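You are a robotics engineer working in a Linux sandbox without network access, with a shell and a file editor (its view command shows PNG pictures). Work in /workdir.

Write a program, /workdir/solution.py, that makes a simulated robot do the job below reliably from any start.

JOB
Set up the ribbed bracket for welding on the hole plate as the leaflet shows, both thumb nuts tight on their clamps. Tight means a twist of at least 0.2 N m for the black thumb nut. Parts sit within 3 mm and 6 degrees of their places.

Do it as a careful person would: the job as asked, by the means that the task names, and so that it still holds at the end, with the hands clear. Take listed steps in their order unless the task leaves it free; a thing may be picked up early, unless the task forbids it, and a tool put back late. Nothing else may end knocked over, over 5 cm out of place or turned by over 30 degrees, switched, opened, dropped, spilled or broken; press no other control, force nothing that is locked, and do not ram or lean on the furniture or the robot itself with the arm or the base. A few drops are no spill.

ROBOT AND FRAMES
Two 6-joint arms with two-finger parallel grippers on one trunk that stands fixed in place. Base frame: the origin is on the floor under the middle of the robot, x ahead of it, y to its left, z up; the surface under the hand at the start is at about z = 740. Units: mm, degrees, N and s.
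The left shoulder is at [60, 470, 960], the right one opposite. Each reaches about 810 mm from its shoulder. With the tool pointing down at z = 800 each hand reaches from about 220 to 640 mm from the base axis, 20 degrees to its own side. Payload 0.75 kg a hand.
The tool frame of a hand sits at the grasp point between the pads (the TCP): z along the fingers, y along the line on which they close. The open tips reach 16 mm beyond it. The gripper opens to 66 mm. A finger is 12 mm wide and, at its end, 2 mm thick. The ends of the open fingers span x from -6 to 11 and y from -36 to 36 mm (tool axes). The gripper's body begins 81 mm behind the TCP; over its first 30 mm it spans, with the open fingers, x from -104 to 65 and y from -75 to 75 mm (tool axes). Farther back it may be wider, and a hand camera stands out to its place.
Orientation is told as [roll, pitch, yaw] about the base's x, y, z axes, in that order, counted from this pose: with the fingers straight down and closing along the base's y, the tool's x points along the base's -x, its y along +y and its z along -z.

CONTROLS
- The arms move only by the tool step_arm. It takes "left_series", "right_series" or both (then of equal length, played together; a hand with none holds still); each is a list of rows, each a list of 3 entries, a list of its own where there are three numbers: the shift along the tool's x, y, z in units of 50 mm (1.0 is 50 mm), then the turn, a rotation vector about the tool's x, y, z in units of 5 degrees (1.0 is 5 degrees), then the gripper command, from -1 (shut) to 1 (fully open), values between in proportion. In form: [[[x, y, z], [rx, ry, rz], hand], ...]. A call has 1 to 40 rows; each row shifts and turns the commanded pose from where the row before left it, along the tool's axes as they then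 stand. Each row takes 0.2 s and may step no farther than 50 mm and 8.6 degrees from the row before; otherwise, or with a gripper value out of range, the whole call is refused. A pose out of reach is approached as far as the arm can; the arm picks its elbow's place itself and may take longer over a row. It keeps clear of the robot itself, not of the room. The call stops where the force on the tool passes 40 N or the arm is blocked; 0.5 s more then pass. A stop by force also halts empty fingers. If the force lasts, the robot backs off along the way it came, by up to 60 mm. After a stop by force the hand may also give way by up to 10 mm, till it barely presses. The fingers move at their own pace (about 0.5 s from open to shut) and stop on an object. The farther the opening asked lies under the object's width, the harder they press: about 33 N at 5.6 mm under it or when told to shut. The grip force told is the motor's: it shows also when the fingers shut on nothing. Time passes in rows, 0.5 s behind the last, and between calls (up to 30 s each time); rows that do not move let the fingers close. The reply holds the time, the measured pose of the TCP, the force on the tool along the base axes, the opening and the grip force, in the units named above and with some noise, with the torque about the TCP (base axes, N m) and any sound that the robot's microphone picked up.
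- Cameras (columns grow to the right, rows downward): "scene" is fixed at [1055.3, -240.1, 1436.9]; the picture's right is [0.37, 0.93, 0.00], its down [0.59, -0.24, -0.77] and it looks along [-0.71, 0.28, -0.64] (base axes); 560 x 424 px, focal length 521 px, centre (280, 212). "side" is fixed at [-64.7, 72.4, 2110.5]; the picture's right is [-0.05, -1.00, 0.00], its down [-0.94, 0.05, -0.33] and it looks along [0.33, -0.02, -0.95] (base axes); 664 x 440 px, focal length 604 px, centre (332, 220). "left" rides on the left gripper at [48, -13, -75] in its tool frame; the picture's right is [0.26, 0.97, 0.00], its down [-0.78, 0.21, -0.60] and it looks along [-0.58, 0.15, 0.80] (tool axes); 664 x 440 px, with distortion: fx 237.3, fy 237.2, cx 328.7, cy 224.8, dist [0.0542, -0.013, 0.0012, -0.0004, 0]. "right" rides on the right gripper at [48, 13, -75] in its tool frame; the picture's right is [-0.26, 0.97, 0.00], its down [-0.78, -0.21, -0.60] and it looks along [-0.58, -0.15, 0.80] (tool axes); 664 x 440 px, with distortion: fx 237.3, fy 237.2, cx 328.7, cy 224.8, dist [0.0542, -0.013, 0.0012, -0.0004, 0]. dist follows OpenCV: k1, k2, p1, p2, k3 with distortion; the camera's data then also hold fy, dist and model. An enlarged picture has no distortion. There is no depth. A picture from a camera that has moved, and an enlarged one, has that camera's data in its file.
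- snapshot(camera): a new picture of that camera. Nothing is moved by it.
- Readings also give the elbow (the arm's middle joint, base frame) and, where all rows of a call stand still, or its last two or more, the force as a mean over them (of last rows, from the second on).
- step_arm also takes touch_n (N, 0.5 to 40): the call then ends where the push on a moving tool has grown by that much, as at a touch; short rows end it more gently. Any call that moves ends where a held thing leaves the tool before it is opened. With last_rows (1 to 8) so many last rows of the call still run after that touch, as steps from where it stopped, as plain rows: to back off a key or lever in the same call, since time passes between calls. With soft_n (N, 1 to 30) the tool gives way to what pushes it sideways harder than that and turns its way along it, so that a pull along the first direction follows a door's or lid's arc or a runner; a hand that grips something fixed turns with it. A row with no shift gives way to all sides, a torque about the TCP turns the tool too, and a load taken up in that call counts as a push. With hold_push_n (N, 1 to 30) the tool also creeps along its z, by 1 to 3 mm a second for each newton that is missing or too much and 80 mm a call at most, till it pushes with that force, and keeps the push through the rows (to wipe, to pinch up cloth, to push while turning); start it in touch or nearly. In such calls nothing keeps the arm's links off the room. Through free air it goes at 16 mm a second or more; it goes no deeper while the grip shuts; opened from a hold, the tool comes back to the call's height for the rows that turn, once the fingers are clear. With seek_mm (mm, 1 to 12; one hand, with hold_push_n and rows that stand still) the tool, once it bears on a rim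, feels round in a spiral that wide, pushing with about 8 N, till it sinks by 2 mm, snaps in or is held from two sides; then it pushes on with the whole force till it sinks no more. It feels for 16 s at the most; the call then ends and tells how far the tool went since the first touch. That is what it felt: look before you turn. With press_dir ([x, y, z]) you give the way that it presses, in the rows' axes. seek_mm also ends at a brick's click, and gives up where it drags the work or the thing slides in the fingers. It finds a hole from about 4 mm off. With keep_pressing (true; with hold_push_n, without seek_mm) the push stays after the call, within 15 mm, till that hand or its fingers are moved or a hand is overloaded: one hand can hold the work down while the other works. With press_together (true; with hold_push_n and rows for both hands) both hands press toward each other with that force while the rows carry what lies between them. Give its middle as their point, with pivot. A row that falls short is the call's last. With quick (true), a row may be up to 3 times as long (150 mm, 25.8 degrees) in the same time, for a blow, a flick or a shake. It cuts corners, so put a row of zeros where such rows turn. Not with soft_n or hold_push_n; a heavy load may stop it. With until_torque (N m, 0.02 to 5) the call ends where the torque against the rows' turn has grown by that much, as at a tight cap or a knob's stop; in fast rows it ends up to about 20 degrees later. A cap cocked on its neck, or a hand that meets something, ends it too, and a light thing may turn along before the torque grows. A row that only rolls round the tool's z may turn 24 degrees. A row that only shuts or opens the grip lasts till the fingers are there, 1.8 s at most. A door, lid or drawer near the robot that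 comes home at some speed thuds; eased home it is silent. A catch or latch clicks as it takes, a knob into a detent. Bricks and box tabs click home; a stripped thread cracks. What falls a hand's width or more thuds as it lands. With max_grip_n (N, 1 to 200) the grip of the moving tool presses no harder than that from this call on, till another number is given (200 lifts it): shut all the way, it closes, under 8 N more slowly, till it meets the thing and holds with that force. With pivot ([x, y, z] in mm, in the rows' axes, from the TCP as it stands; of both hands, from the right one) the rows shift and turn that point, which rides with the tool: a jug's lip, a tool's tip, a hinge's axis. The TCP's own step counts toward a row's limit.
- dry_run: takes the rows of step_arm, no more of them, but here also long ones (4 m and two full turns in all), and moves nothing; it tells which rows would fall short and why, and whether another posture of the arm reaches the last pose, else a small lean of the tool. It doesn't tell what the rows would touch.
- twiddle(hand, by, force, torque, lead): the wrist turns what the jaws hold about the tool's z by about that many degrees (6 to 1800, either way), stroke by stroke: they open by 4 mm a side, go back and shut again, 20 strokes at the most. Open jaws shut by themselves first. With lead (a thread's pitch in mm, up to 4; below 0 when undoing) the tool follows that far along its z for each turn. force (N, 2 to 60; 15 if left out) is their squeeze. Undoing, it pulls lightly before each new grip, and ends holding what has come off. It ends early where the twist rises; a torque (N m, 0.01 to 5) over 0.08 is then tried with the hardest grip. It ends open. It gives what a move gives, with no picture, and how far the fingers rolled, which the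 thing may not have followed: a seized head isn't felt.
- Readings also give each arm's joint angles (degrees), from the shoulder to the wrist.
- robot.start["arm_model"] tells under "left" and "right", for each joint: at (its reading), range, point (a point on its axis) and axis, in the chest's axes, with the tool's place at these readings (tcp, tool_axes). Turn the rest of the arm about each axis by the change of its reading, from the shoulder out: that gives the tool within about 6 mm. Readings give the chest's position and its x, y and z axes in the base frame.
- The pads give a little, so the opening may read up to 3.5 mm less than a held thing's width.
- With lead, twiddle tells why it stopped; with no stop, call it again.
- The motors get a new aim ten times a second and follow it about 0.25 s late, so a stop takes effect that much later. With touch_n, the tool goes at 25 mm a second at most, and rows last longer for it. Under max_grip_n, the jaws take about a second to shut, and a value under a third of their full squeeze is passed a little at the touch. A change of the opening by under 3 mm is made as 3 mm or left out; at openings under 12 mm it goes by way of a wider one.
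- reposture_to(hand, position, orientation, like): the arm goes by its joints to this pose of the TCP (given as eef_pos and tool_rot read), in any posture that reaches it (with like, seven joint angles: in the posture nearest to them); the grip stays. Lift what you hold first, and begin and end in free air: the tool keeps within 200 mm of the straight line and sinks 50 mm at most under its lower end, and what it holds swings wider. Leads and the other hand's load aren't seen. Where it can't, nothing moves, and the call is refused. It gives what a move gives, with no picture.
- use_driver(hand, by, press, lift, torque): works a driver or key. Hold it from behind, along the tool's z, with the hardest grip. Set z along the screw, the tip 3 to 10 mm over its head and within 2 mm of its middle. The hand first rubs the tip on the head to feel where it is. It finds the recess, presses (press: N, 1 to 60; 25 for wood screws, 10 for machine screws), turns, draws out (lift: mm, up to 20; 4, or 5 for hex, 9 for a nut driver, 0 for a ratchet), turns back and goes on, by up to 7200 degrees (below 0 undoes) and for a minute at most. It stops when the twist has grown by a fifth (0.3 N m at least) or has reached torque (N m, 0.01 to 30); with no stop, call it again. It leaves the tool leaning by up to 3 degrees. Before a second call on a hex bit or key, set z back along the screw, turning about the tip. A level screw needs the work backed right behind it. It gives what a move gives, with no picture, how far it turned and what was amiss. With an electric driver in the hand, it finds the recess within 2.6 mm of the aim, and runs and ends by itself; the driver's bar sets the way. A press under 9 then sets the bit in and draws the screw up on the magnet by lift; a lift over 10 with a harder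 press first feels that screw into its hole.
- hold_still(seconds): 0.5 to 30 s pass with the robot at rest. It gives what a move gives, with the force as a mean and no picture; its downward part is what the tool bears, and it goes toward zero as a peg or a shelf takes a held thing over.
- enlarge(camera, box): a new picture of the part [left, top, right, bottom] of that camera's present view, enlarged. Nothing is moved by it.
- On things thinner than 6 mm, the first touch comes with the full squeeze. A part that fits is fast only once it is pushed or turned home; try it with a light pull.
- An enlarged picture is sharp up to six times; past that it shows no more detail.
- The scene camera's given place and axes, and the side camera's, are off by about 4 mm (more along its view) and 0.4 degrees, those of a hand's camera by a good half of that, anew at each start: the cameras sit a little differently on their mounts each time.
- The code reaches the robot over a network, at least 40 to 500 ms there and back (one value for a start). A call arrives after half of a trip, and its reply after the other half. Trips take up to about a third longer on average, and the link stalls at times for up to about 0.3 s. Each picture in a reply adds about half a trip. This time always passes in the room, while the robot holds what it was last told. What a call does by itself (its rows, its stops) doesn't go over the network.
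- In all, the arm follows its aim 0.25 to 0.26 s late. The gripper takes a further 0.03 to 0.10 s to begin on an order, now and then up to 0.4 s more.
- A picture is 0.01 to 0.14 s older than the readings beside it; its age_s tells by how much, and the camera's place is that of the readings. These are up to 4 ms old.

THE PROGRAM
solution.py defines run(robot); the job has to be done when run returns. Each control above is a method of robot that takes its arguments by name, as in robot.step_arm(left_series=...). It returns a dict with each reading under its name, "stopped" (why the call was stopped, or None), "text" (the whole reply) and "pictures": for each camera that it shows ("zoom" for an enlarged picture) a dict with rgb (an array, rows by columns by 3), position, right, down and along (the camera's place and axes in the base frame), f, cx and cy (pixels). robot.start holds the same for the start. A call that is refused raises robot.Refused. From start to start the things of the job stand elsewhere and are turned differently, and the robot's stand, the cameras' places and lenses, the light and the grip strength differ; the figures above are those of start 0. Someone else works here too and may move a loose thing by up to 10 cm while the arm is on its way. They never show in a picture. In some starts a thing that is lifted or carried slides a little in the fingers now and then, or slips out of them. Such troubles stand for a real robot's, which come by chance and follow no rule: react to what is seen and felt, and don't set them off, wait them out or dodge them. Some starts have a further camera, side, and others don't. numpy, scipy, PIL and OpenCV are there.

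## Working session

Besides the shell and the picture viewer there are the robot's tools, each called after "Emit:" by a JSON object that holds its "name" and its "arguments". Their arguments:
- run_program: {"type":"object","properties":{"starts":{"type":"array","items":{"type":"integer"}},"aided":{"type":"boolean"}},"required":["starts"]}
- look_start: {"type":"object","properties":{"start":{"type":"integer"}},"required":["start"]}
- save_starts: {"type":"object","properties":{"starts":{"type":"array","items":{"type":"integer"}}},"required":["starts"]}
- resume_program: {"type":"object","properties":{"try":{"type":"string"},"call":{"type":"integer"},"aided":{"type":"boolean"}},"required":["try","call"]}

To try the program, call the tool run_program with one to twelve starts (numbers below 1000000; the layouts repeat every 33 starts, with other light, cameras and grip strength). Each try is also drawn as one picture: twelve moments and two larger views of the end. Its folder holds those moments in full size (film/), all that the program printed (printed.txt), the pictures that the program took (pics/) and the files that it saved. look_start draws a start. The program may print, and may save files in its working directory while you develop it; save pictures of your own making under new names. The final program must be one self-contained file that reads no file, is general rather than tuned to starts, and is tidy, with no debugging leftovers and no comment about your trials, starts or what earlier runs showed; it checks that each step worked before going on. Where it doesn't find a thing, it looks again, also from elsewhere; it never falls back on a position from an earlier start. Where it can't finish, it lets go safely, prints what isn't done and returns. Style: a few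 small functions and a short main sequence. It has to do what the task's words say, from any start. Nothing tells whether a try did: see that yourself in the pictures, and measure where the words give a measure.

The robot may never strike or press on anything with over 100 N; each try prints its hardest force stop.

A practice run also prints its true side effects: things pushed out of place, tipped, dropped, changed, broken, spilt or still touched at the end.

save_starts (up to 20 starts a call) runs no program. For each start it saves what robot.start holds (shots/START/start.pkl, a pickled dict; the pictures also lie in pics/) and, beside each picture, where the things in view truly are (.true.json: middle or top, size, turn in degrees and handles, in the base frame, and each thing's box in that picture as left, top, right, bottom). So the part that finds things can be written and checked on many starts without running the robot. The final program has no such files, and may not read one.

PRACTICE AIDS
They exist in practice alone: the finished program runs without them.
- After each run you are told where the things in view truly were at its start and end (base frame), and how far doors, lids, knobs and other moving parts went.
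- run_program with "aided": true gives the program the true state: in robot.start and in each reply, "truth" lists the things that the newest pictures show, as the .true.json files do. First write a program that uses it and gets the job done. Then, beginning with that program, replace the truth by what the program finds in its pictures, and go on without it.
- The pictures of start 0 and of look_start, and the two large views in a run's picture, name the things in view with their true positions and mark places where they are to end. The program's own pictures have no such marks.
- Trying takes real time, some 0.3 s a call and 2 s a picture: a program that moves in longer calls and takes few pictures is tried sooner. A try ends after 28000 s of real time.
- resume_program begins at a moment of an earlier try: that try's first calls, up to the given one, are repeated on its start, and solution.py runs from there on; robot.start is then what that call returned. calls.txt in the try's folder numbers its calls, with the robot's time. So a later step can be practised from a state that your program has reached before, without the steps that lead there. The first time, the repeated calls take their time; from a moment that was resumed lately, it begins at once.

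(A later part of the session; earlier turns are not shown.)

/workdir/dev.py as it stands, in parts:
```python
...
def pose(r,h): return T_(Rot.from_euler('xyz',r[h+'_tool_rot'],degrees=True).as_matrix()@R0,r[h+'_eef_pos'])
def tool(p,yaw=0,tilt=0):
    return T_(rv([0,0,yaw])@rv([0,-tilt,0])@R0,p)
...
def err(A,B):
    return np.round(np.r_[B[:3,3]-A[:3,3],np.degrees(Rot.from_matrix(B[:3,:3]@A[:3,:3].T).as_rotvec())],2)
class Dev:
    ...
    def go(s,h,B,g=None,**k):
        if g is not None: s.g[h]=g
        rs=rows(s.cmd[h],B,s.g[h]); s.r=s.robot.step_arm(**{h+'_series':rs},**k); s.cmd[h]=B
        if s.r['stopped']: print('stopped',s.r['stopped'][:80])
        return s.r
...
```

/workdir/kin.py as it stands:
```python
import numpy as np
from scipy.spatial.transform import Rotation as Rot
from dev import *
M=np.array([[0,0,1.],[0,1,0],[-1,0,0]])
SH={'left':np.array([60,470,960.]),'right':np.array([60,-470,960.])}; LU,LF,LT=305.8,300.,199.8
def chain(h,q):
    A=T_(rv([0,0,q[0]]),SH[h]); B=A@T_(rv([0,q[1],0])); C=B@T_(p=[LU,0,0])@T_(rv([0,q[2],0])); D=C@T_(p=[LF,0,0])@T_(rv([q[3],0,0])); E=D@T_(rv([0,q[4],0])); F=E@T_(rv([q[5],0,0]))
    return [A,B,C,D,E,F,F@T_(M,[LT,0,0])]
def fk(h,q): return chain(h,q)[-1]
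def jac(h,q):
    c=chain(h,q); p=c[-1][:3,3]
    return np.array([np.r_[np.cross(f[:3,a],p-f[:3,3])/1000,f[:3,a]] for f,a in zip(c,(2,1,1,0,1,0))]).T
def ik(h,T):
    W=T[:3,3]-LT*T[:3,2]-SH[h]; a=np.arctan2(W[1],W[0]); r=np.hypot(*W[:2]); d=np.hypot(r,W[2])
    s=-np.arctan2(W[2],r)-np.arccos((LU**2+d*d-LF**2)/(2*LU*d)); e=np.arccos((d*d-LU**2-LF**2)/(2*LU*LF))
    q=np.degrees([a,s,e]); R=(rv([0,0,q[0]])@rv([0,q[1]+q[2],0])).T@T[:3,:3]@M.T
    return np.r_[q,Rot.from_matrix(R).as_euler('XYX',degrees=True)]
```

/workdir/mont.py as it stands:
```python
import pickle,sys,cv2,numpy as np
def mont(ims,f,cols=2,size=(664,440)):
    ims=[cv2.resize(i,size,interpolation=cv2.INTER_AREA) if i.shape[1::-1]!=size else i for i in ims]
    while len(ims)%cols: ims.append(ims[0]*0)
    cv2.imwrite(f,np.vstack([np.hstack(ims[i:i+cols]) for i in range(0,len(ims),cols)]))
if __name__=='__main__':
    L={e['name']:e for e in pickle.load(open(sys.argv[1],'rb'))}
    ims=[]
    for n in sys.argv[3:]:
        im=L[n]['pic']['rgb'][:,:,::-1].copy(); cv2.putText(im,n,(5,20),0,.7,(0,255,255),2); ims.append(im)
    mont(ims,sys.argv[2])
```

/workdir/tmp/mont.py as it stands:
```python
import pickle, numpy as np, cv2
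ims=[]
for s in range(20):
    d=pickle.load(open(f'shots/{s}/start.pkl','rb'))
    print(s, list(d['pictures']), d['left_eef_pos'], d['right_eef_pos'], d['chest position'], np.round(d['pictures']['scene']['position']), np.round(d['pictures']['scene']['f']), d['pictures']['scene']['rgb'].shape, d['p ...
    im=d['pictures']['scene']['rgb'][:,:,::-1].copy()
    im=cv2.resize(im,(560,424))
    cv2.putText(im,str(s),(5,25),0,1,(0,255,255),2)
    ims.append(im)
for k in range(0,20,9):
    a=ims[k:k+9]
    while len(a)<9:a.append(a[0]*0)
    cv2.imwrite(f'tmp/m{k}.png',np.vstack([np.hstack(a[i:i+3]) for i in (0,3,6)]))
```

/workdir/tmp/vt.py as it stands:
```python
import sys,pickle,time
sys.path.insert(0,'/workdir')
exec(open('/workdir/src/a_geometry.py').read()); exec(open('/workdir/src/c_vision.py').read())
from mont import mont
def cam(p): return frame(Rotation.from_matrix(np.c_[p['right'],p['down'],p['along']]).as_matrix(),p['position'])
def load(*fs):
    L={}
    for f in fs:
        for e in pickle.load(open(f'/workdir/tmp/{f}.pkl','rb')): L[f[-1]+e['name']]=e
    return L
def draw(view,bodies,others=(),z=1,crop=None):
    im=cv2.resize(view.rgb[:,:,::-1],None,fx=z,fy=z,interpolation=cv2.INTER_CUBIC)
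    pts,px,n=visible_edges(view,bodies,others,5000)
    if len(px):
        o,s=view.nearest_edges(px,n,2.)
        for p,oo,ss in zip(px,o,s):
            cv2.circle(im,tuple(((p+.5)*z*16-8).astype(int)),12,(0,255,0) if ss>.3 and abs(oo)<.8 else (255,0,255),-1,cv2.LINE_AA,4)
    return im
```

View /workdir/start0/pics/000_scene.png

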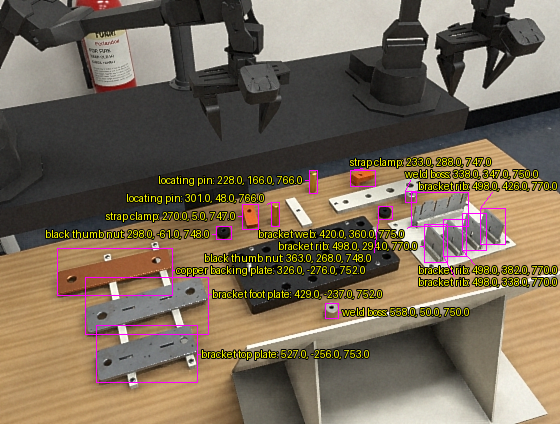

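View /workdir/start0/pics/000_side.png

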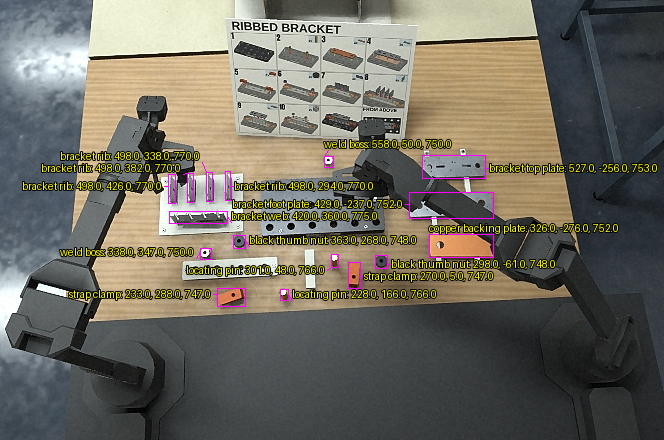

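```bash
cd /workdir; cat solution.py; cat tmp/id5.txt; cat tmp/tr2.py; ls shots/0 shots/0/pics; python -c "
import json
print(json.dumps(json.load(open('shots/0/pics/000_scene.true.json')))[:3500])"
```

```text
import sys; sys.path.insert(0,'/workdir')
from kin import *
def run(robot):
    np.set_printoptions(suppress=True,linewidth=200,precision=2)
    out=open('/workdir/tmp/id5.txt','w')
    def P(*a): print(*a,file=out,flush=True)
    d=Dev(robot); L,R='left','right'
    B=tool([470,110,860],-70,20)
    def repo(B):
        t=d.r['t']; d.r=robot.reposture_to(hand=L,position=B[:3,3].tolist(),orientation=Rot.from_matrix(B[:3,:3]@R0.T).as_euler('xyz',degrees=True).tolist(),like=d.r['left_joint angles']); d.cmd[L]=B
        P('repo',round(d.r['t']-t,1),err(B,pose(d.r,L)),ik(L,pose(d.r,L))-ik(L,B))
    repo(B); repo(B); repo(T_(p=[0,0,20])@B); repo(B)
    qq=lambda: ik(L,pose(d.r,L))
    q0=ik(L,B)
    for name,rs in (('zero',[[[0,0,0],[0,0,0],1]]),('tiny',[[[.0002,0,0],[0,0,0],1]]),('tiny3',[[[-.0001,0,0],[0,0,0],1]]*3),('roll',[[[0,0,0],[0,0,.05],1],[[0,0,0],[0,0,-.05],1]])):
        for i in range(7):
            d.r=robot.step_arm(left_series=rs); P(name,err(B,pose(d.r,L))[:3],qq()-q0,np.array(d.r['left_contact_force']))
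    rng=np.random.default_rng(1)
    band=np.array([.15,.9,.4,.2,.3,.25])
    for strat in 'AB':
      for k in range(4):
        T=T_(p=rng.normal(size=3)*[6,6,3])@B; d.go(L,T_(p=[0,0,15])@T); d.go(L,T); qt=ik(L,T); o=[]; last=np.sign(qt-ik(L,T_(p=[0,0,15])@T))
        for i in range(8):
            e=err(pose(d.r,L),T); o.append(np.r_[e[:3]].round(1).tolist())
            qc=ik(L,d.cmd[L]); de=qt-qq()
            if strat=='A': qc=qc+de*.8
            else:
                rev=(np.sign(de)!=last)&(abs(de)>.08); qc=qc+de*.8*((np.sign(de)==last)|rev)+rev*np.sign(de)*band*1.5; last=np.where(rev,-last,last)
            d.go(L,fk(L,qc))
        P(strat,o)
repo 1.6 [-5.9   4.   -8.4   1.25  1.26 -0.26] [-0.11  0.36  0.74  0.37  0.64 -0.15]
repo 1.0 [-4.3   2.4  -7.9   0.75  0.87 -0.2 ] [-0.08  0.41  0.69  0.05  0.06  0.09]
repo 1.0 [ -6.4    4.1  -24.1    1.54   2.18  -0.22] [-0.01  2.01  0.96 -0.24 -0.24  0.38]
repo 1.0 [-1.6   0.5  -3.5   0.47  0.47 -0.2 ] [-0.08  0.37 -0.07  0.14  0.37 -0.02]
zero [-1.6  0.6 -4. ] [-0.06  0.35  0.09  0.05  0.13 -0.01] [ 2.5 -1.6  4.1]
zero [-1.8  0.7 -4.7] [-0.05  0.44  0.05  0.03  0.23  0.02] [ 2.9 -0.7  4.5]
zero [-2.   0.8 -5. ] [-0.05  0.43  0.13  0.01  0.16  0.04] [ 1.9 -1.5  4. ]
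zero [-2.1  0.9 -5.2] [-0.05  0.42  0.19 -0.    0.11  0.06] [ 0.8 -1.9  3.9]
zero [-2.1  1.  -5.4] [-0.04  0.43  0.22 -0.01  0.07  0.08] [ 0.9 -0.9  2.4]
zero [-2.1  1.1 -5.6] [-0.05  0.48  0.16  0.08  0.17  0.01] [ 0.4 -1.4  2.1]
zero [-2.2  1.1 -5.8] [-0.06  0.48  0.19  0.08  0.13  0.01] [ 0.2 -0.5  3.2]
tiny [-2.3  1.4 -6.1] [-0.01  0.49  0.23 -0.05  0.15  0.16] [ 0.5 -1.3  3.3]
tiny [-2.3  1.5 -6.3] [-0.01  0.49  0.28 -0.03  0.08  0.06] [-0.4  0.2  3.1]
tiny [-2.4  1.5 -6.5] [-0.02  0.49  0.32 -0.04  0.04  0.06] [-0.2 -0.7  3.1]
tiny [-2.4  1.4 -6.6] [-0.05  0.55  0.21  0.07  0.16 -0.05] [-0.4  0.4  2. ]
tiny [-2.4  1.4 -6.7] [-0.05  0.56  0.22  0.07  0.15 -0.04] [0.  0.2 2.8]
tiny [-2.4  1.5 -6.9] [-0.04  0.57  0.25  0.06  0.12 -0.02] [-0.2  1.2  2.1]
tiny [-2.5  1.5 -7. ] [-0.04  0.56  0.28  0.05  0.09 -0.02] [-0.4  0.3  2.2]
tiny3 [-2.6  1.6 -7.1] [-0.04  0.54  0.33  0.04  0.06 -0.01] [ 0.2 -0.2  1.7]
tiny3 [-2.7  1.7 -7.3] [-0.    0.57  0.32 -0.07  0.11  0.11] [-1.1  0.5  2.2]
tiny3 [-2.7  1.7 -7.5] [-0.    0.59  0.33 -0.08  0.08  0.12] [-0.2 -0.1  2. ]
tiny3 [-2.8  1.8 -7.6] [-0.    0.57  0.39 -0.09  0.05  0.13] [-1.   0.   2.7]
tiny3 [-2.8  1.9 -7.9] [-0.01  0.63  0.33  0.    0.13  0.06] [-2.   0.3  2.6]
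tiny3 [-2.8  1.9 -8. ] [-0.01  0.64  0.33  0.    0.11  0.07] [-0.7  0.1  1.8]
tiny3 [-2.8  2.  -8.2] [-0.    0.64  0.36 -0.01  0.08  0.09] [-1.   0.   1.8]
roll [-2.9  2.  -8.3] [-0.01  0.64  0.39 -0.01  0.05  0.09] [-1.   0.2  1.7]
roll [-2.9  2.  -8.4] [-0.02  0.63  0.42  0.02  0.   -0.03] [-0.4  1.4  1.8]
roll [-2.7  1.8 -8.5] [-0.03  0.69  0.33  0.02  0.03 -0.05] [-1.6 -0.5  1. ]
roll [-2.7  1.9 -8.5] [-0.02  0.68  0.35  0.02  0.02 -0.03] [-0.4  1.1  1.6]
roll [-2.7  1.9 -8.6] [-0.02  0.69  0.36  0.02  0.01 -0.03] [-1.   1.   1.9]
roll [-2.7  1.9 -8.7] [-0.02  0.7   0.36  0.01 -0.   -0.02] [-0.4  1.2  1.4]
roll [-2.7  1.9 -8.8] [-0.02  0.71  0.37  0.01 -0.02 -0.02] [-1.6  1.   2.7]
A [[2.6, -0.8, 7.4], [2.6, -0.9, 7.5], [1.9, -0.6, 7.1], [-1.3, -0.9, 2.4], [-1.4, -1.0, 1.9], [-0.7, -0.9, -0.6], [0.3, 0.3, -1.1], [2.1, -0.5, -0.8]]
A [[2.7, -2.4, 8.4], [3.4, -1.6, 8.3], [1.5, -1.0, 5.9], [0.7, -0.6, 4.9], [0.1, -0.3, 1.5], [-0.9, -0.8, -0.5], [-0.9, -0.5, -1.0], [-1.0, 1.2, -1.4]]
A [[2.5, -0.3, 2.6], [1.0, -1.1, 3.7], [1.1, -1.8, 4.5], [0.9, -1.8, 4.4], [1.3, 0.3, 2.2], [1.2, 1.3, 1.4], [0.3, 1.4, 1.3], [-0.6, 0.2, 1.0]]
A [[1.1, -2.0, 3.9], [3.1, -2.5, 6.6], [2.1, -0.9, 4.7], [0.5, 0.4, 2.1], [0.7, 1.4, 1.6], [-2.3, 1.8, 1.2], [-0.6, 1.2, 1.9], [0.2, -0.9, 1.9]]
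B [[1.1, -2.7, 6.0], [1.3, 0.0, 4.6], [0.7, 0.4, 0.8], [-1.3, -1.0, -1.0], [-0.6, -0.4, -1.0], [1.8, 1.4, -0.6], [1.8, 1.0, -2.0], [-2.3, -0.5, -1.6]]
B [[2.4, -1.0, 5.3], [0.4, -0.8, 3.1], [0.1, -0.1, 1.4], [-1.3, -0.3, -0.2], [-0.9, -0.4, -0.4], [1.3, 0.0, -0.3], [1.0, -0.1, 1.6], [2.1, -1.3, 0.9]]
B [[1.7, -1.9, 7.1], [0.1, -1.0, 1.7], [-0.6, -0.8, 0.9], [1.5, 1.9, -0.3], [0.1, 1.2, -0.8], [-2.2, -1.5, -1.0], [0.4, -0.7, -0.7], [0.2, 1.9, -1.1]]
B [[2.6, -1.8, 8.1], [0.0, -0.8, 0.4], [-0.2, -0.8, -0.4], [-0.6, -0.3, -0.8], [1.8, 2.8, -0.6], [1.4, 0.7, -1.1], [-2.2, -1.1, -0.8], [-1.8, 0.2, 0.0]]
import pickle, numpy as np, json,glob,cv2
def rect(p,z,x0,x1,y0,y1,res):
    xs=np.arange(x1,x0,-res); ys=np.arange(y1,y0,-res)
    X,Y=np.meshgrid(xs,ys,indexing='ij')
    P=np.stack([X,Y,np.full_like(X,z)],-1)-p['position']
    u=P@p['right']/(P@p['along'])*p['f']+p['cx']; v=P@p['down']/(P@p['along'])*p['f']+p['cy']
    return cv2.remap(p['rgb'][:,:,::-1].copy(),(u-.5).astype('f4'),(v-.5).astype('f4'),cv2.INTER_CUBIC)
for s in range(20):
    d=pickle.load(open(f'shots/{s}/start.pkl','rb'))
    am=d['arm_model']
    print(s,am['left']['point'][1],am['right']['point'][1], d['chest axes'], np.round(d['pictures']['side']['position']),d['pictures']['side']['f'])
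ims=[]
for s in (0,1,14):
    d=pickle.load(open(f'shots/{s}/start.pkl','rb'))
    im=rect(d['pictures']['side'],765,100,900,-700,700,1.5)
    for x in range(100,900,100):
        r=int((900-x)/1.5); cv2.line(im,(0,r),(im.shape[1],r),(0,255,0),1); cv2.putText(im,str(x),(0,r),0,.4,(0,255,255))
    for y in range(-700,700,100):
        c=int((700-y)/1.5); cv2.line(im,(c,0),(c,im.shape[0]),(0,255,0),1); cv2.putText(im,str(y),(c,10),0,.4,(0,255,255))
    for sy in (470,-470): cv2.circle(im,(int((700-sy)/1.5),int((900-60)/1.5)),int(600/1.5),(0,0,255),1)
    ims.append(im)
cv2.imwrite('tmp/a.png',np.vstack(ims))
shots/0:
pics
start.pkl

shots/0/pics:
000_left.json
000_left.png
000_left.true.json
000_right.json
000_right.png
000_right.true.json
000_scene.json
000_scene.png
000_scene.true.json
000_side.json
000_side.png
000_side.true.json
{"time_s": 0.0, "things": [{"name": "copper backing plate", "centre": [326.0, -276.0, 752.0], "size": [200.0, 56.0, 4.0], "yaw": -93.0, "tilt": 0, "foot_top_z": [750.0, 754.0], "box": [57, 248, 172, 295]}, {"name": "bracket foot plate", "centre": [429.0, -237.0, 752.0], "size": [200.0, 56.0, 5.0], "yaw": -91.0, "tilt": 0, "foot_top_z": [750.0, 755.0], "box": [85, 277, 208, 334]}, {"name": "bracket top plate", "centre": [527.0, -256.0, 753.0], "size": [150.0, 56.0, 6.0], "yaw": -91.0, "tilt": 0, "foot_top_z": [750.0, 756.0], "box": [96, 325, 197, 382]}, {"name": "bracket web", "centre": [420.0, 360.0, 775.0], "size": [124.0, 4.0, 59.0], "yaw": -90.0, "tilt": 0, "foot_top_z": [745.0, 804.0], "box": [411, 192, 468, 226]}, {"name": "bracket rib", "centre": [498.0, 426.0, 770.0], "size": [54.0, 4.0, 50.0], "yaw": 0.0, "tilt": 0, "foot_top_z": [745.0, 795.0], "box": [480, 208, 505, 244]}, {"name": "bracket rib", "centre": [498.0, 382.0, 770.0], "size":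 [54.0, 4.0, 50.0], "yaw": 0.0, "tilt": 0, "foot_top_z": [745.0, 795.0], "box": [462, 213, 486, 250]}, {"name": "bracket rib", "centre": [498.0, 338.0, 770.0], "size": [54.0, 4.0, 50.0], "yaw": 0.0, "tilt": 0, "foot_top_z": [745.0, 795.0], "box": [443, 219, 466, 256]}, {"name": "bracket rib", "centre": [498.0, 294.0, 770.0], "size": [54.0, 4.0, 50.0], "yaw": 0.0, "tilt": 0, "foot_top_z": [745.0, 795.0], "box": [424, 224, 447, 262]}, {"name": "locating pin", "centre": [228.0, 166.0, 766.0], "size": [16.0, 16.0, 52.0], "yaw": -54.0, "tilt": 0, "foot_top_z": [740.0, 792.0], "box": [309, 170, 317, 193]}, {"name": "weld boss", "centre": [338.0, 347.0, 750.0], "size": [22.0, 22.0, 20.0], "yaw": -36.0, "tilt": 0, "foot_top_z": [740.0, 760.0], "box": [405, 191, 416, 202]}, {"name": "strap clamp", "centre": [233.0, 288.0, 747.0], "size": [55.0, 24.0, 21.0], "yaw": -76.0, "tilt": 11, "foot_top_z": [731.0, 763.0], "box": [350, 170, 375, 186]}, {"name": "locating pin", "centre": [301.0, 48.0, 766.0], "size": [16.0, 16.0, 52.0], "yaw": 130.0, "tilt": 0, "foot_top_z": [740.0, 792.0], "box": [271, 202, 279, 226]}, {"name": "weld boss", "centre": [558.0, 50.0, 750.0], "size": [22.0, 22.0, 20.0], "yaw": 126.0, "tilt": 0, "foot_top_z": [740.0, 760.0], "box": [325, 303, 338, 318]}, {"name": "strap clamp", "centre": [270.0, 5.0, 747.0], "size": [55.0, 24.0, 21.0], "yaw": 172.0, "tilt": 11, "foot_top_z": [731.0, 763.0], "box": [242, 204, 258, 229]}, {"name": "black thumb nut", "centre": [363.0, 268.0, 748.0], "size": [27.0, 27.0, 16.0], "yaw": -171.0, "tilt": 0, "foot_top_z": [740.0, 756.0], "box": [378, 206, 392, 219]}, {"name": "black thumb nut", "centre": [298.0, -61.0, 748.0], "size": [27.0, 27.0, 16.0], "yaw": -66.0, "tilt": 0, "foot_top_z": [740.0, 756.0], "box": [216, 226, 231, 239]}]}
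```

```bash
cd /workdir; cat > solution.py <<'E'
import sys; sys.path.insert(0,'/workdir')
from kin import *
def run(robot):
    np.set_printoptions(suppress=True,linewidth=200,precision=2)
    out=open('/workdir/tmp/id6.txt','w')
    def P(*a): print(*a,file=out,flush=True)
    d=Dev(robot); L,R='left','right'
    B=tool([470,110,860],-70,20)
    d.go(L,B); d.r=robot.hold_still(seconds=25)
    qq=lambda: ik(L,pose(d.r,L))
    q0=ik(L,B); Z=[[0,0,0],[0,0,0],1]
    def series(name,mk,n=8,**k):
        o=[]
        for i in range(n):
            d.r=robot.step_arm(left_series=mk(1 if i%2 else -1),**k); o.append(err(B,pose(d.r,L))[:3])
        o=np.array(o); P(name,'diff rms',np.sqrt((np.diff(o,axis=0)**2).mean(0)),'mean',o.mean(0)); P('   ',o[:,0],o[:,1],o[:,2])
    for s in (.05,.15,.3,.6,1.2,3):
        series(f'z {s}',lambda g:[[[0,0,g*s/50],[0,0,0],1]])
    series('z 1.2 + zeros',lambda g:[[[0,0,g*1.2/50],[0,0,0],1],Z,Z])
    series('z 12x.1',lambda g:[[[0,0,g*.1/50],[0,0,0],1]]*12)
    series('z 1.2 touch',lambda g:[[[0,0,g*1.2/50],[0,0,0],1]],touch_n=30)
    series('out and back 1',lambda g:[[[0,0,1/50],[0,0,0],1],[[0,0,-1/50],[0,0,0],1]])
    series('out and back 10',lambda g:[[[0,0,-10/50],[0,0,0],1],[[0,0,10/50],[0,0,0],1]])
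    P(d.r['text'])
E
```

```text
(no output)
```

Emit:
{"name": "run_program", "arguments": {"starts": [0], "aided": true}}

```text
start 0: the program ran to its end; ended at 138 s after 90 calls; force stops 0; side effects: none; picture: runs/011_start0/film.png
truly, at the start (base frame, mm): copper backing plate middle [326.0, -276.0, 752.0], turned -93.0 degrees; bracket foot plate middle [429.0, -237.0, 752.0], turned -91.0 degrees; bracket top plate middle [527.0, -256.0, 753.0], turned -91.0 degrees; bracket web middle [420.0, 360.0, 775.0], turned -90.0 degrees; bracket rib middle [498.0, 426.0, 770.0], turned 0.0 degrees; bracket rib middle [498.0, 382.0, 770.0], turned 0.0 degrees; bracket rib middle [498.0, 338.0, 770.0], turned 0.0 degrees; bracket rib middle [498.0, 294.0, 770.0], turned 0.0 degrees; locating pin middle [228.0, 166.0, 766.0], turned -54.0 degrees; weld boss middle [338.0, 347.0, 750.0], turned -36.0 degrees; strap clamp middle [233.0, 288.0, 747.0], turned -76.0 degrees; locating pin middle [301.0, 48.0, 766.0], turned 130.0 degrees; weld boss middle [558.0, 50.0, 750.0], turned 126.0 degrees; strap clamp middle [270.0, 5.0, 747.0], turned 172.0 degrees; black thumb nut middle [363.0, 268.0, 748.0], turned -171.0 degrees; black thumb nut middle [298.0, -61.0, 748.0], turned -66.0 degrees
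truly, at the end (base frame, mm): copper backing plate middle [326.0, -276.0, 752.0], turned -93.0 degrees; bracket foot plate middle [429.0, -237.0, 752.0], turned -91.0 degrees; bracket top plate middle [527.0, -256.0, 753.0], turned -91.0 degrees; bracket web middle [420.0, 360.0, 775.0], turned -90.0 degrees; bracket rib middle [498.0, 426.0, 770.0], turned 0.0 degrees; bracket rib middle [498.0, 382.0, 770.0], turned 0.0 degrees; bracket rib middle [498.0, 338.0, 770.0], turned 0.0 degrees; bracket rib middle [498.0, 294.0, 770.0], turned 0.0 degrees; locating pin middle [228.0, 166.0, 766.0], turned -54.0 degrees; weld boss middle [338.0, 347.0, 750.0], turned -36.0 degrees; strap clamp middle [233.0, 288.0, 747.0], turned -76.0 degrees; locating pin middle [301.0, 48.0, 766.0], turned 130.0 degrees; weld boss middle [558.0, 50.0, 750.0], turned 126.0 degrees; strap clamp middle [270.0, 5.0, 747.0], turned 172.0 degrees; black thumb nut middle [363.0, 268.0, 748.0], turned -171.0 degrees; black thumb nut middle [298.0, -61.0, 748.0], turned -66.0 degrees
```

```bash
cd /workdir; cat tmp/id6.txt
```

```text
z 0.05 diff rms [0.1  0.08 0.08] mean [-0.55  1.72 -0.88]
    [-0.9 -0.8 -0.7 -0.6 -0.5 -0.4 -0.3 -0.2] [1.9 1.8 1.8 1.7 1.7 1.6 1.7 1.6] [-1.  -0.9 -0.9 -0.9 -0.8 -0.8 -0.9 -0.8]
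z 0.15 diff rms [0.08 0.09 0.08] mean [ 0.02  1.45 -0.77]
    [-0.2 -0.1 -0.1  0.   0.   0.1  0.2  0.3] [1.6 1.5 1.5 1.5 1.5 1.4 1.4 1.2] [-0.8 -0.8 -0.8 -0.8 -0.8 -0.8 -0.8 -0.6]
z 0.3 diff rms [0.08 0.05 0.04] mean [ 0.54  1.05 -0.53]
    [0.3 0.4 0.5 0.5 0.6 0.6 0.7 0.7] [1.2 1.1 1.1 1.  1.  1.  1.  1. ] [-0.5 -0.5 -0.5 -0.5 -0.5 -0.5 -0.6 -0.6]
z 0.6 diff rms [0.   0.   0.07] mean [ 0.7   1.   -0.79]
    [0.7 0.7 0.7 0.7 0.7 0.7 0.7 0.7] [1. 1. 1. 1. 1. 1. 1. 1.] [-0.6 -0.7 -0.7 -0.8 -0.8 -0.9 -0.9 -0.9]
z 1.2 diff rms [0.05 0.05 0.13] mean [ 0.64  1.07 -1.28]
    [0.7 0.7 0.7 0.7 0.6 0.6 0.6 0.5] [1.  1.  1.  1.  1.1 1.1 1.2 1.2] [-1.  -1.1 -1.1 -1.1 -1.4 -1.4 -1.5 -1.6]
z 3 diff rms [0.12 0.1  0.04] mean [ 0.24  1.45 -1.71]
    [0.2 0.2 0.3 0.3 0.1 0.3 0.3 0.2] [1.4 1.4 1.4 1.5 1.6 1.4 1.4 1.5] [-1.7 -1.7 -1.7 -1.7 -1.7 -1.7 -1.7 -1.8]
z 1.2 + zeros diff rms [0.05 0.04 0.08] mean [ 0.09  1.59 -2.  ]
    [0.2 0.2 0.1 0.1 0.1 0.  0.  0. ] [1.5 1.6 1.6 1.6 1.6 1.6 1.6 1.6] [-1.9 -1.8 -1.9 -1.9 -2.  -2.1 -2.2 -2.2]
z 12x.1 diff rms [0.11 0.1  0.14] mean [ 0.26  1.7  -2.34]
    [0.  0.1 0.3 0.3 0.3 0.3 0.3 0.5] [1.7 1.6 1.5 1.6 1.8 1.8 1.8 1.8] [-2.3 -2.2 -2.1 -2.2 -2.5 -2.5 -2.5 -2.4]
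z 1.2 touch diff rms [0.07 0.04 0.07] mean [ 0.57  1.75 -2.41]
    [0.6 0.6 0.6 0.6 0.6 0.5 0.6 0.5] [1.7 1.7 1.7 1.7 1.8 1.8 1.8 1.8] [-2.3 -2.3 -2.3 -2.4 -2.4 -2.5 -2.5 -2.6]
out and back 1 diff rms [0.08 0.04 0.05] mean [ 0.58  1.79 -2.74]
    [0.5 0.6 0.5 0.5 0.5 0.6 0.7 0.7] [1.8 1.8 1.8 1.8 1.8 1.8 1.8 1.7] [-2.6 -2.6 -2.7 -2.8 -2.8 -2.8 -2.8 -2.8]
out and back 10 diff rms [0.24 0.11 0.09] mean [ 0.19  2.09 -2.91]
    [0.3 0.2 0.  0.  0.4 0.3 0.  0.3] [1.9 1.9 2.1 2.1 2.1 2.1 2.3 2.2] [-2.9 -2.9 -2.9 -2.9 -2.8 -3.  -3.  -2.9]
t: 137.7
left_eef_pos: [470.3, 112.2, 857.1]
left_tool_rot: [-0.2, -19.3, -69.8]
left_contact_force: [3.7, -1.2, -0.9]
left_torque: [0.09, 0.27, -0.08]
left_gripper_width: 65.9
left_finger_force: 0.1
left_joint angles: [37.3, 34.1, 0.0, 81.5, 13.8, 49.0, -40.2]
left_elbow: [232.9, 338.1, 1175.0]
right_eef_pos: [351.1, -28.8, 1008.5]
right_tool_rot: [-0.8, 0.4, 0.4]
right_contact_force: [0.0, -0.1, -0.5]
right_torque: [0.0, 0.02, -0.02]
right_gripper_width: 65.9
right_finger_force: 0.1
right_joint angles: [56.6, 39.5, 0.0, 40.1, -0.1, 101.3, 56.2]
right_elbow: [190.1, -272.2, 1154.1]
left joints allow a turn about the tool's z of: [130.0, -210.0]
chest position: [0.0, -0.1, 960.0]
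chest axes: [[1.0, 0.0, 0.0], [0.0, 1.0, 0.0], [0.0, 0.0, 1.0]]
```

```bash
cd /workdir; cat tmp/id4.py; python -c "
import pickle
d=pickle.load(open('tmp/id2_1055.pkl','rb')); print(type(d),len(d)); print(d[0] if isinstance(d,list) else list(d)[:5])"; python -c "import matplotlib; print(matplotlib.__version__)"
```

```text
exec(open('/workdir/tmp/vt.py').read())
from kin import *
np.set_printoptions(suppress=True,linewidth=200,precision=2)
rec=pickle.load(open('tmp/id2_1055.pkl','rb'))
qc=np.array([ik('left',e['cmd']) for e in rec]); q=np.array([ik('left',pose(e['r'],'left')) for e in rec]); n=sum(e['tag']!='dither' for e in rec)
ims=[]
for j in range(6):
    im=np.full((300,640,3),255,np.uint8); lo=min(q[:n,j].min(),qc[:n,j].min()); hi=max(q[:n,j].max(),qc[:n,j].max())
    for g in np.arange(np.ceil(lo*2)/2,hi,.5): cv2.line(im,(0,int(290-(g-lo)/(hi-lo)*280)),(640,int(290-(g-lo)/(hi-lo)*280)),(220,220,220))
    for arr,c in((qc,(255,0,0)),(q,(0,0,255))):
        for i in range(n): cv2.circle(im,(10+i*8,int(290-(arr[i,j]-lo)/(hi-lo)*280)),2,c,-1)
    cv2.putText(im,str(j),(5,20),0,.7,0); ims.append(im)
mont(ims,'tmp/a.png',2,(640,300))
print((q-qc)[n:].T)
<class 'list'> 93
{'h': 'left', 'tag': '2.0', 'cmd': array([[-3.02745510e-01,  9.51665032e-01,  5.17573498e-02,
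         4.60285711e+02],
       [ 9.20869818e-01,  3.06082030e-01, -2.41479957e-01,
         1.34077405e+02],
       [-2.45650026e-01, -2.54451913e-02, -9.69024565e-01,
         8.27888889e+02],
       [ 0.00000000e+00,  0.00000000e+00,  0.00000000e+00,
         1.00000000e+00]]), 'r': {'stopped': None, 'text': "t: 3.9\nleft_eef_pos: [463.0, 133.1, 832.0]\nleft_tool_rot: [-1.2, -14.4, -71.7]\nleft_contact_force: [-2.9, 1.9, 2.1]\nleft_torque: [-0.2, -0.15, 0.11]\nleft_gripper_width: 65.9\nleft_finger_force: 0.0\nleft_joint angles: [36.4, 35.6, 0.0, 83.0, 11.9, 50.9, -42.1]\nleft_elbow: [240.0, 338.1, 1169.1]\nright_eef_pos: [351.3, -28.9, 1006.3]\nright_tool_rot: [-1.0, 0.6, 0.4]\nright_contact_force: [7.9, 12.1, 4.8]\nright_torque: [-0.15, 0.22, 0.0]\nright_gripper_width: 65.9\nright_finger_force: 0.0\nright_joint angles: [56.6, 39.6, 0.0, 40.2, 0.0, 101.3, 56.2]\nright_elbow: [190.9, -271.8, 1153.0]\nleft joints allow a turn about the tool's z of: [130.0, -210.0]\nchest position: [0.0, -0.1, 960.0]\nchest axes: [[1.0, 0.0, 0.0], [0.0, 1.0, 0.0], [0.0, 0.0, 1.0]]", 't': 3.9, 'left_eef_pos': [463.0, 133.1, 832.0], 'left_tool_rot': [-1.2, -14.4, -71.7], 'left_contact_force': [-2.9, 1.9, 2.1], 'left_torque': [-0.2, -0.15, 0.11], 'left_gripper_width': 65.9, 'left_finger_force': 0.0, 'left_joint angles': [36.4, 35.6, 0.0, 83.0, 11.9, 50.9, -42.1], 'left_elbow': [240.0, 338.1, 1169.1], 'right_eef_pos': [351.3, -28.9, 1006.3], 'right_tool_rot': [-1.0, 0.6, 0.4], 'right_contact_force': [7.9, 12.1, 4.8], 'right_torque': [-0.15, 0.22, 0.0], 'right_gripper_width': 65.9, 'right_finger_force': 0.0, 'right_joint angles': [56.6, 39.6, 0.0, 40.2, 0.0, 101.3, 56.2], 'right_elbow': [190.9, -271.8, 1153.0], "left joints allow a turn about the tool's z of": [130.0, -210.0], 'chest position':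 [0.0, -0.1, 960.0], 'chest axes': [[1.0, 0.0, 0.0], [0.0, 1.0, 0.0], [0.0, 0.0, 1.0]]}}Traceback (most recent call last):
  File "<string>", line 1, in <module>
    import matplotlib; print(matplotlib.__version__)
    ^^^^^^^^^^^^^^^^^
ModuleNotFoundError: No module named 'matplotlib'
```

View /workdir/tmp/a.png

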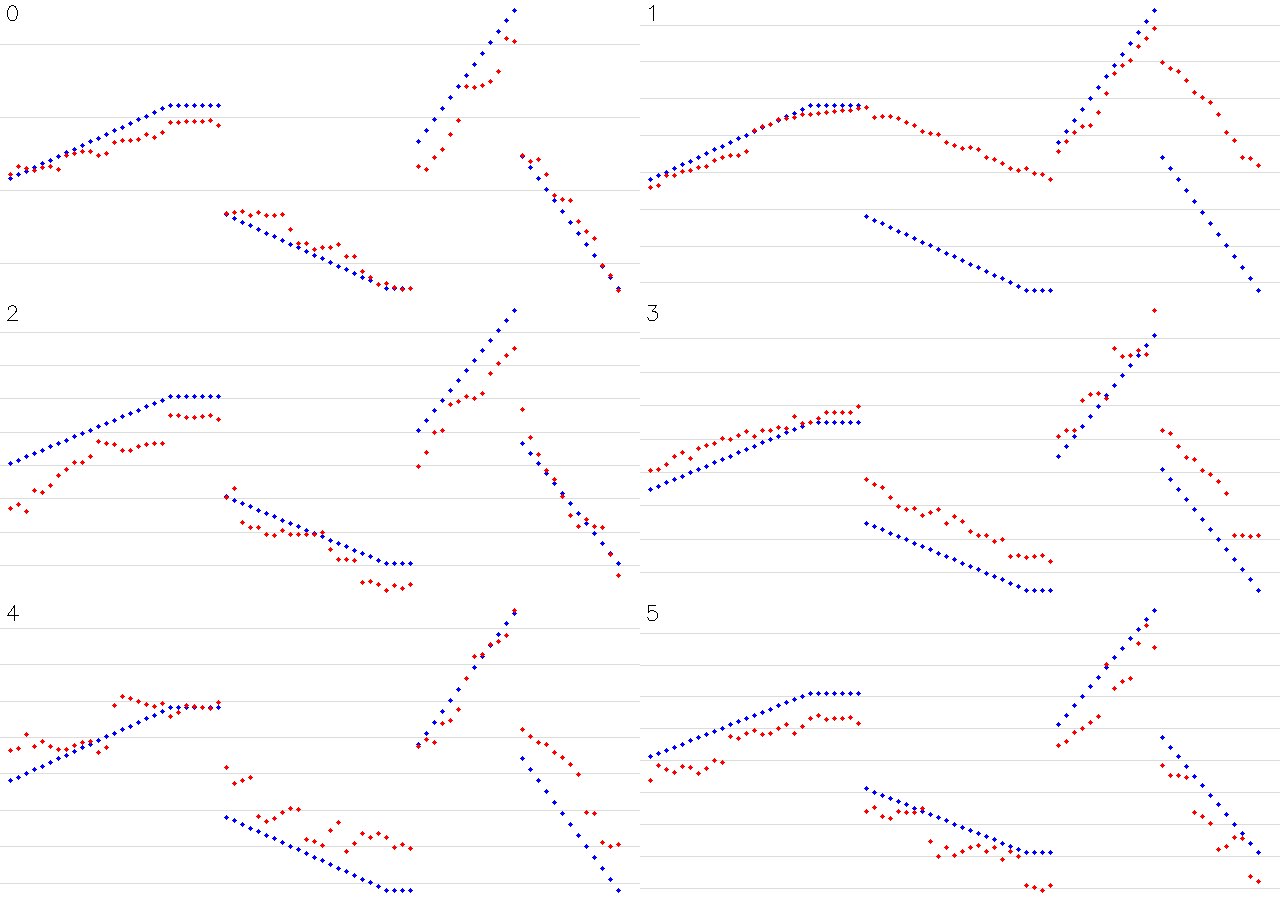

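```bash
cd /workdir; cat > tmp/lay.py <<'E'
import pickle, numpy as np, json,cv2,sys
sys.path.insert(0,'/workdir')
from mont import mont
def rect(p,z,x0,x1,y0,y1,res):
    xs=np.arange(x1,x0,-res); ys=np.arange(y1,y0,-res)
    X,Y=np.meshgrid(xs,ys,indexing='ij')
    P=np.stack([X,Y,np.full_like(X,z)],-1)-p['position']
    u=P@p['right']/(P@p['along'])*p['f']+p['cx']; v=P@p['down']/(P@p['along'])*p['f']+p['cy']
    return cv2.remap(p['rgb'][:,:,::-1].copy(),(u-.5).astype('f4'),(v-.5).astype('f4'),cv2.INTER_CUBIC)
def truth(s):
    T={}
    for c in('scene','side','left','right'):
        for t in json.load(open(f'/workdir/shots/{s}/pics/000_{c}.true.json'))['things']: T[t['name'],tuple(t['centre'])]=t
    return list(T.values())
if __name__=='__main__':
  ims=[]
  for s in range(20):
    d=pickle.load(open(f'shots/{s}/start.pkl','rb')); w=[t for t in truth(s) if 'web' in t['name']][0]['centre']; X,Y=w[0]+20,w[1]-290
    im=rect(d['pictures']['side'],745,X-320,X+380,Y-500,Y+500,2.)
    cv2.putText(im,f'{s} {X:.0f} {Y:.0f}',(5,15),0,.5,(0,255,255)); cv2.drawMarker(im,(250,190),(0,255,0)); ims.append(im)
  mont(ims,'tmp/a.png',4,(500,350))
E
python tmp/lay.py
```

```text
(no output)
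```

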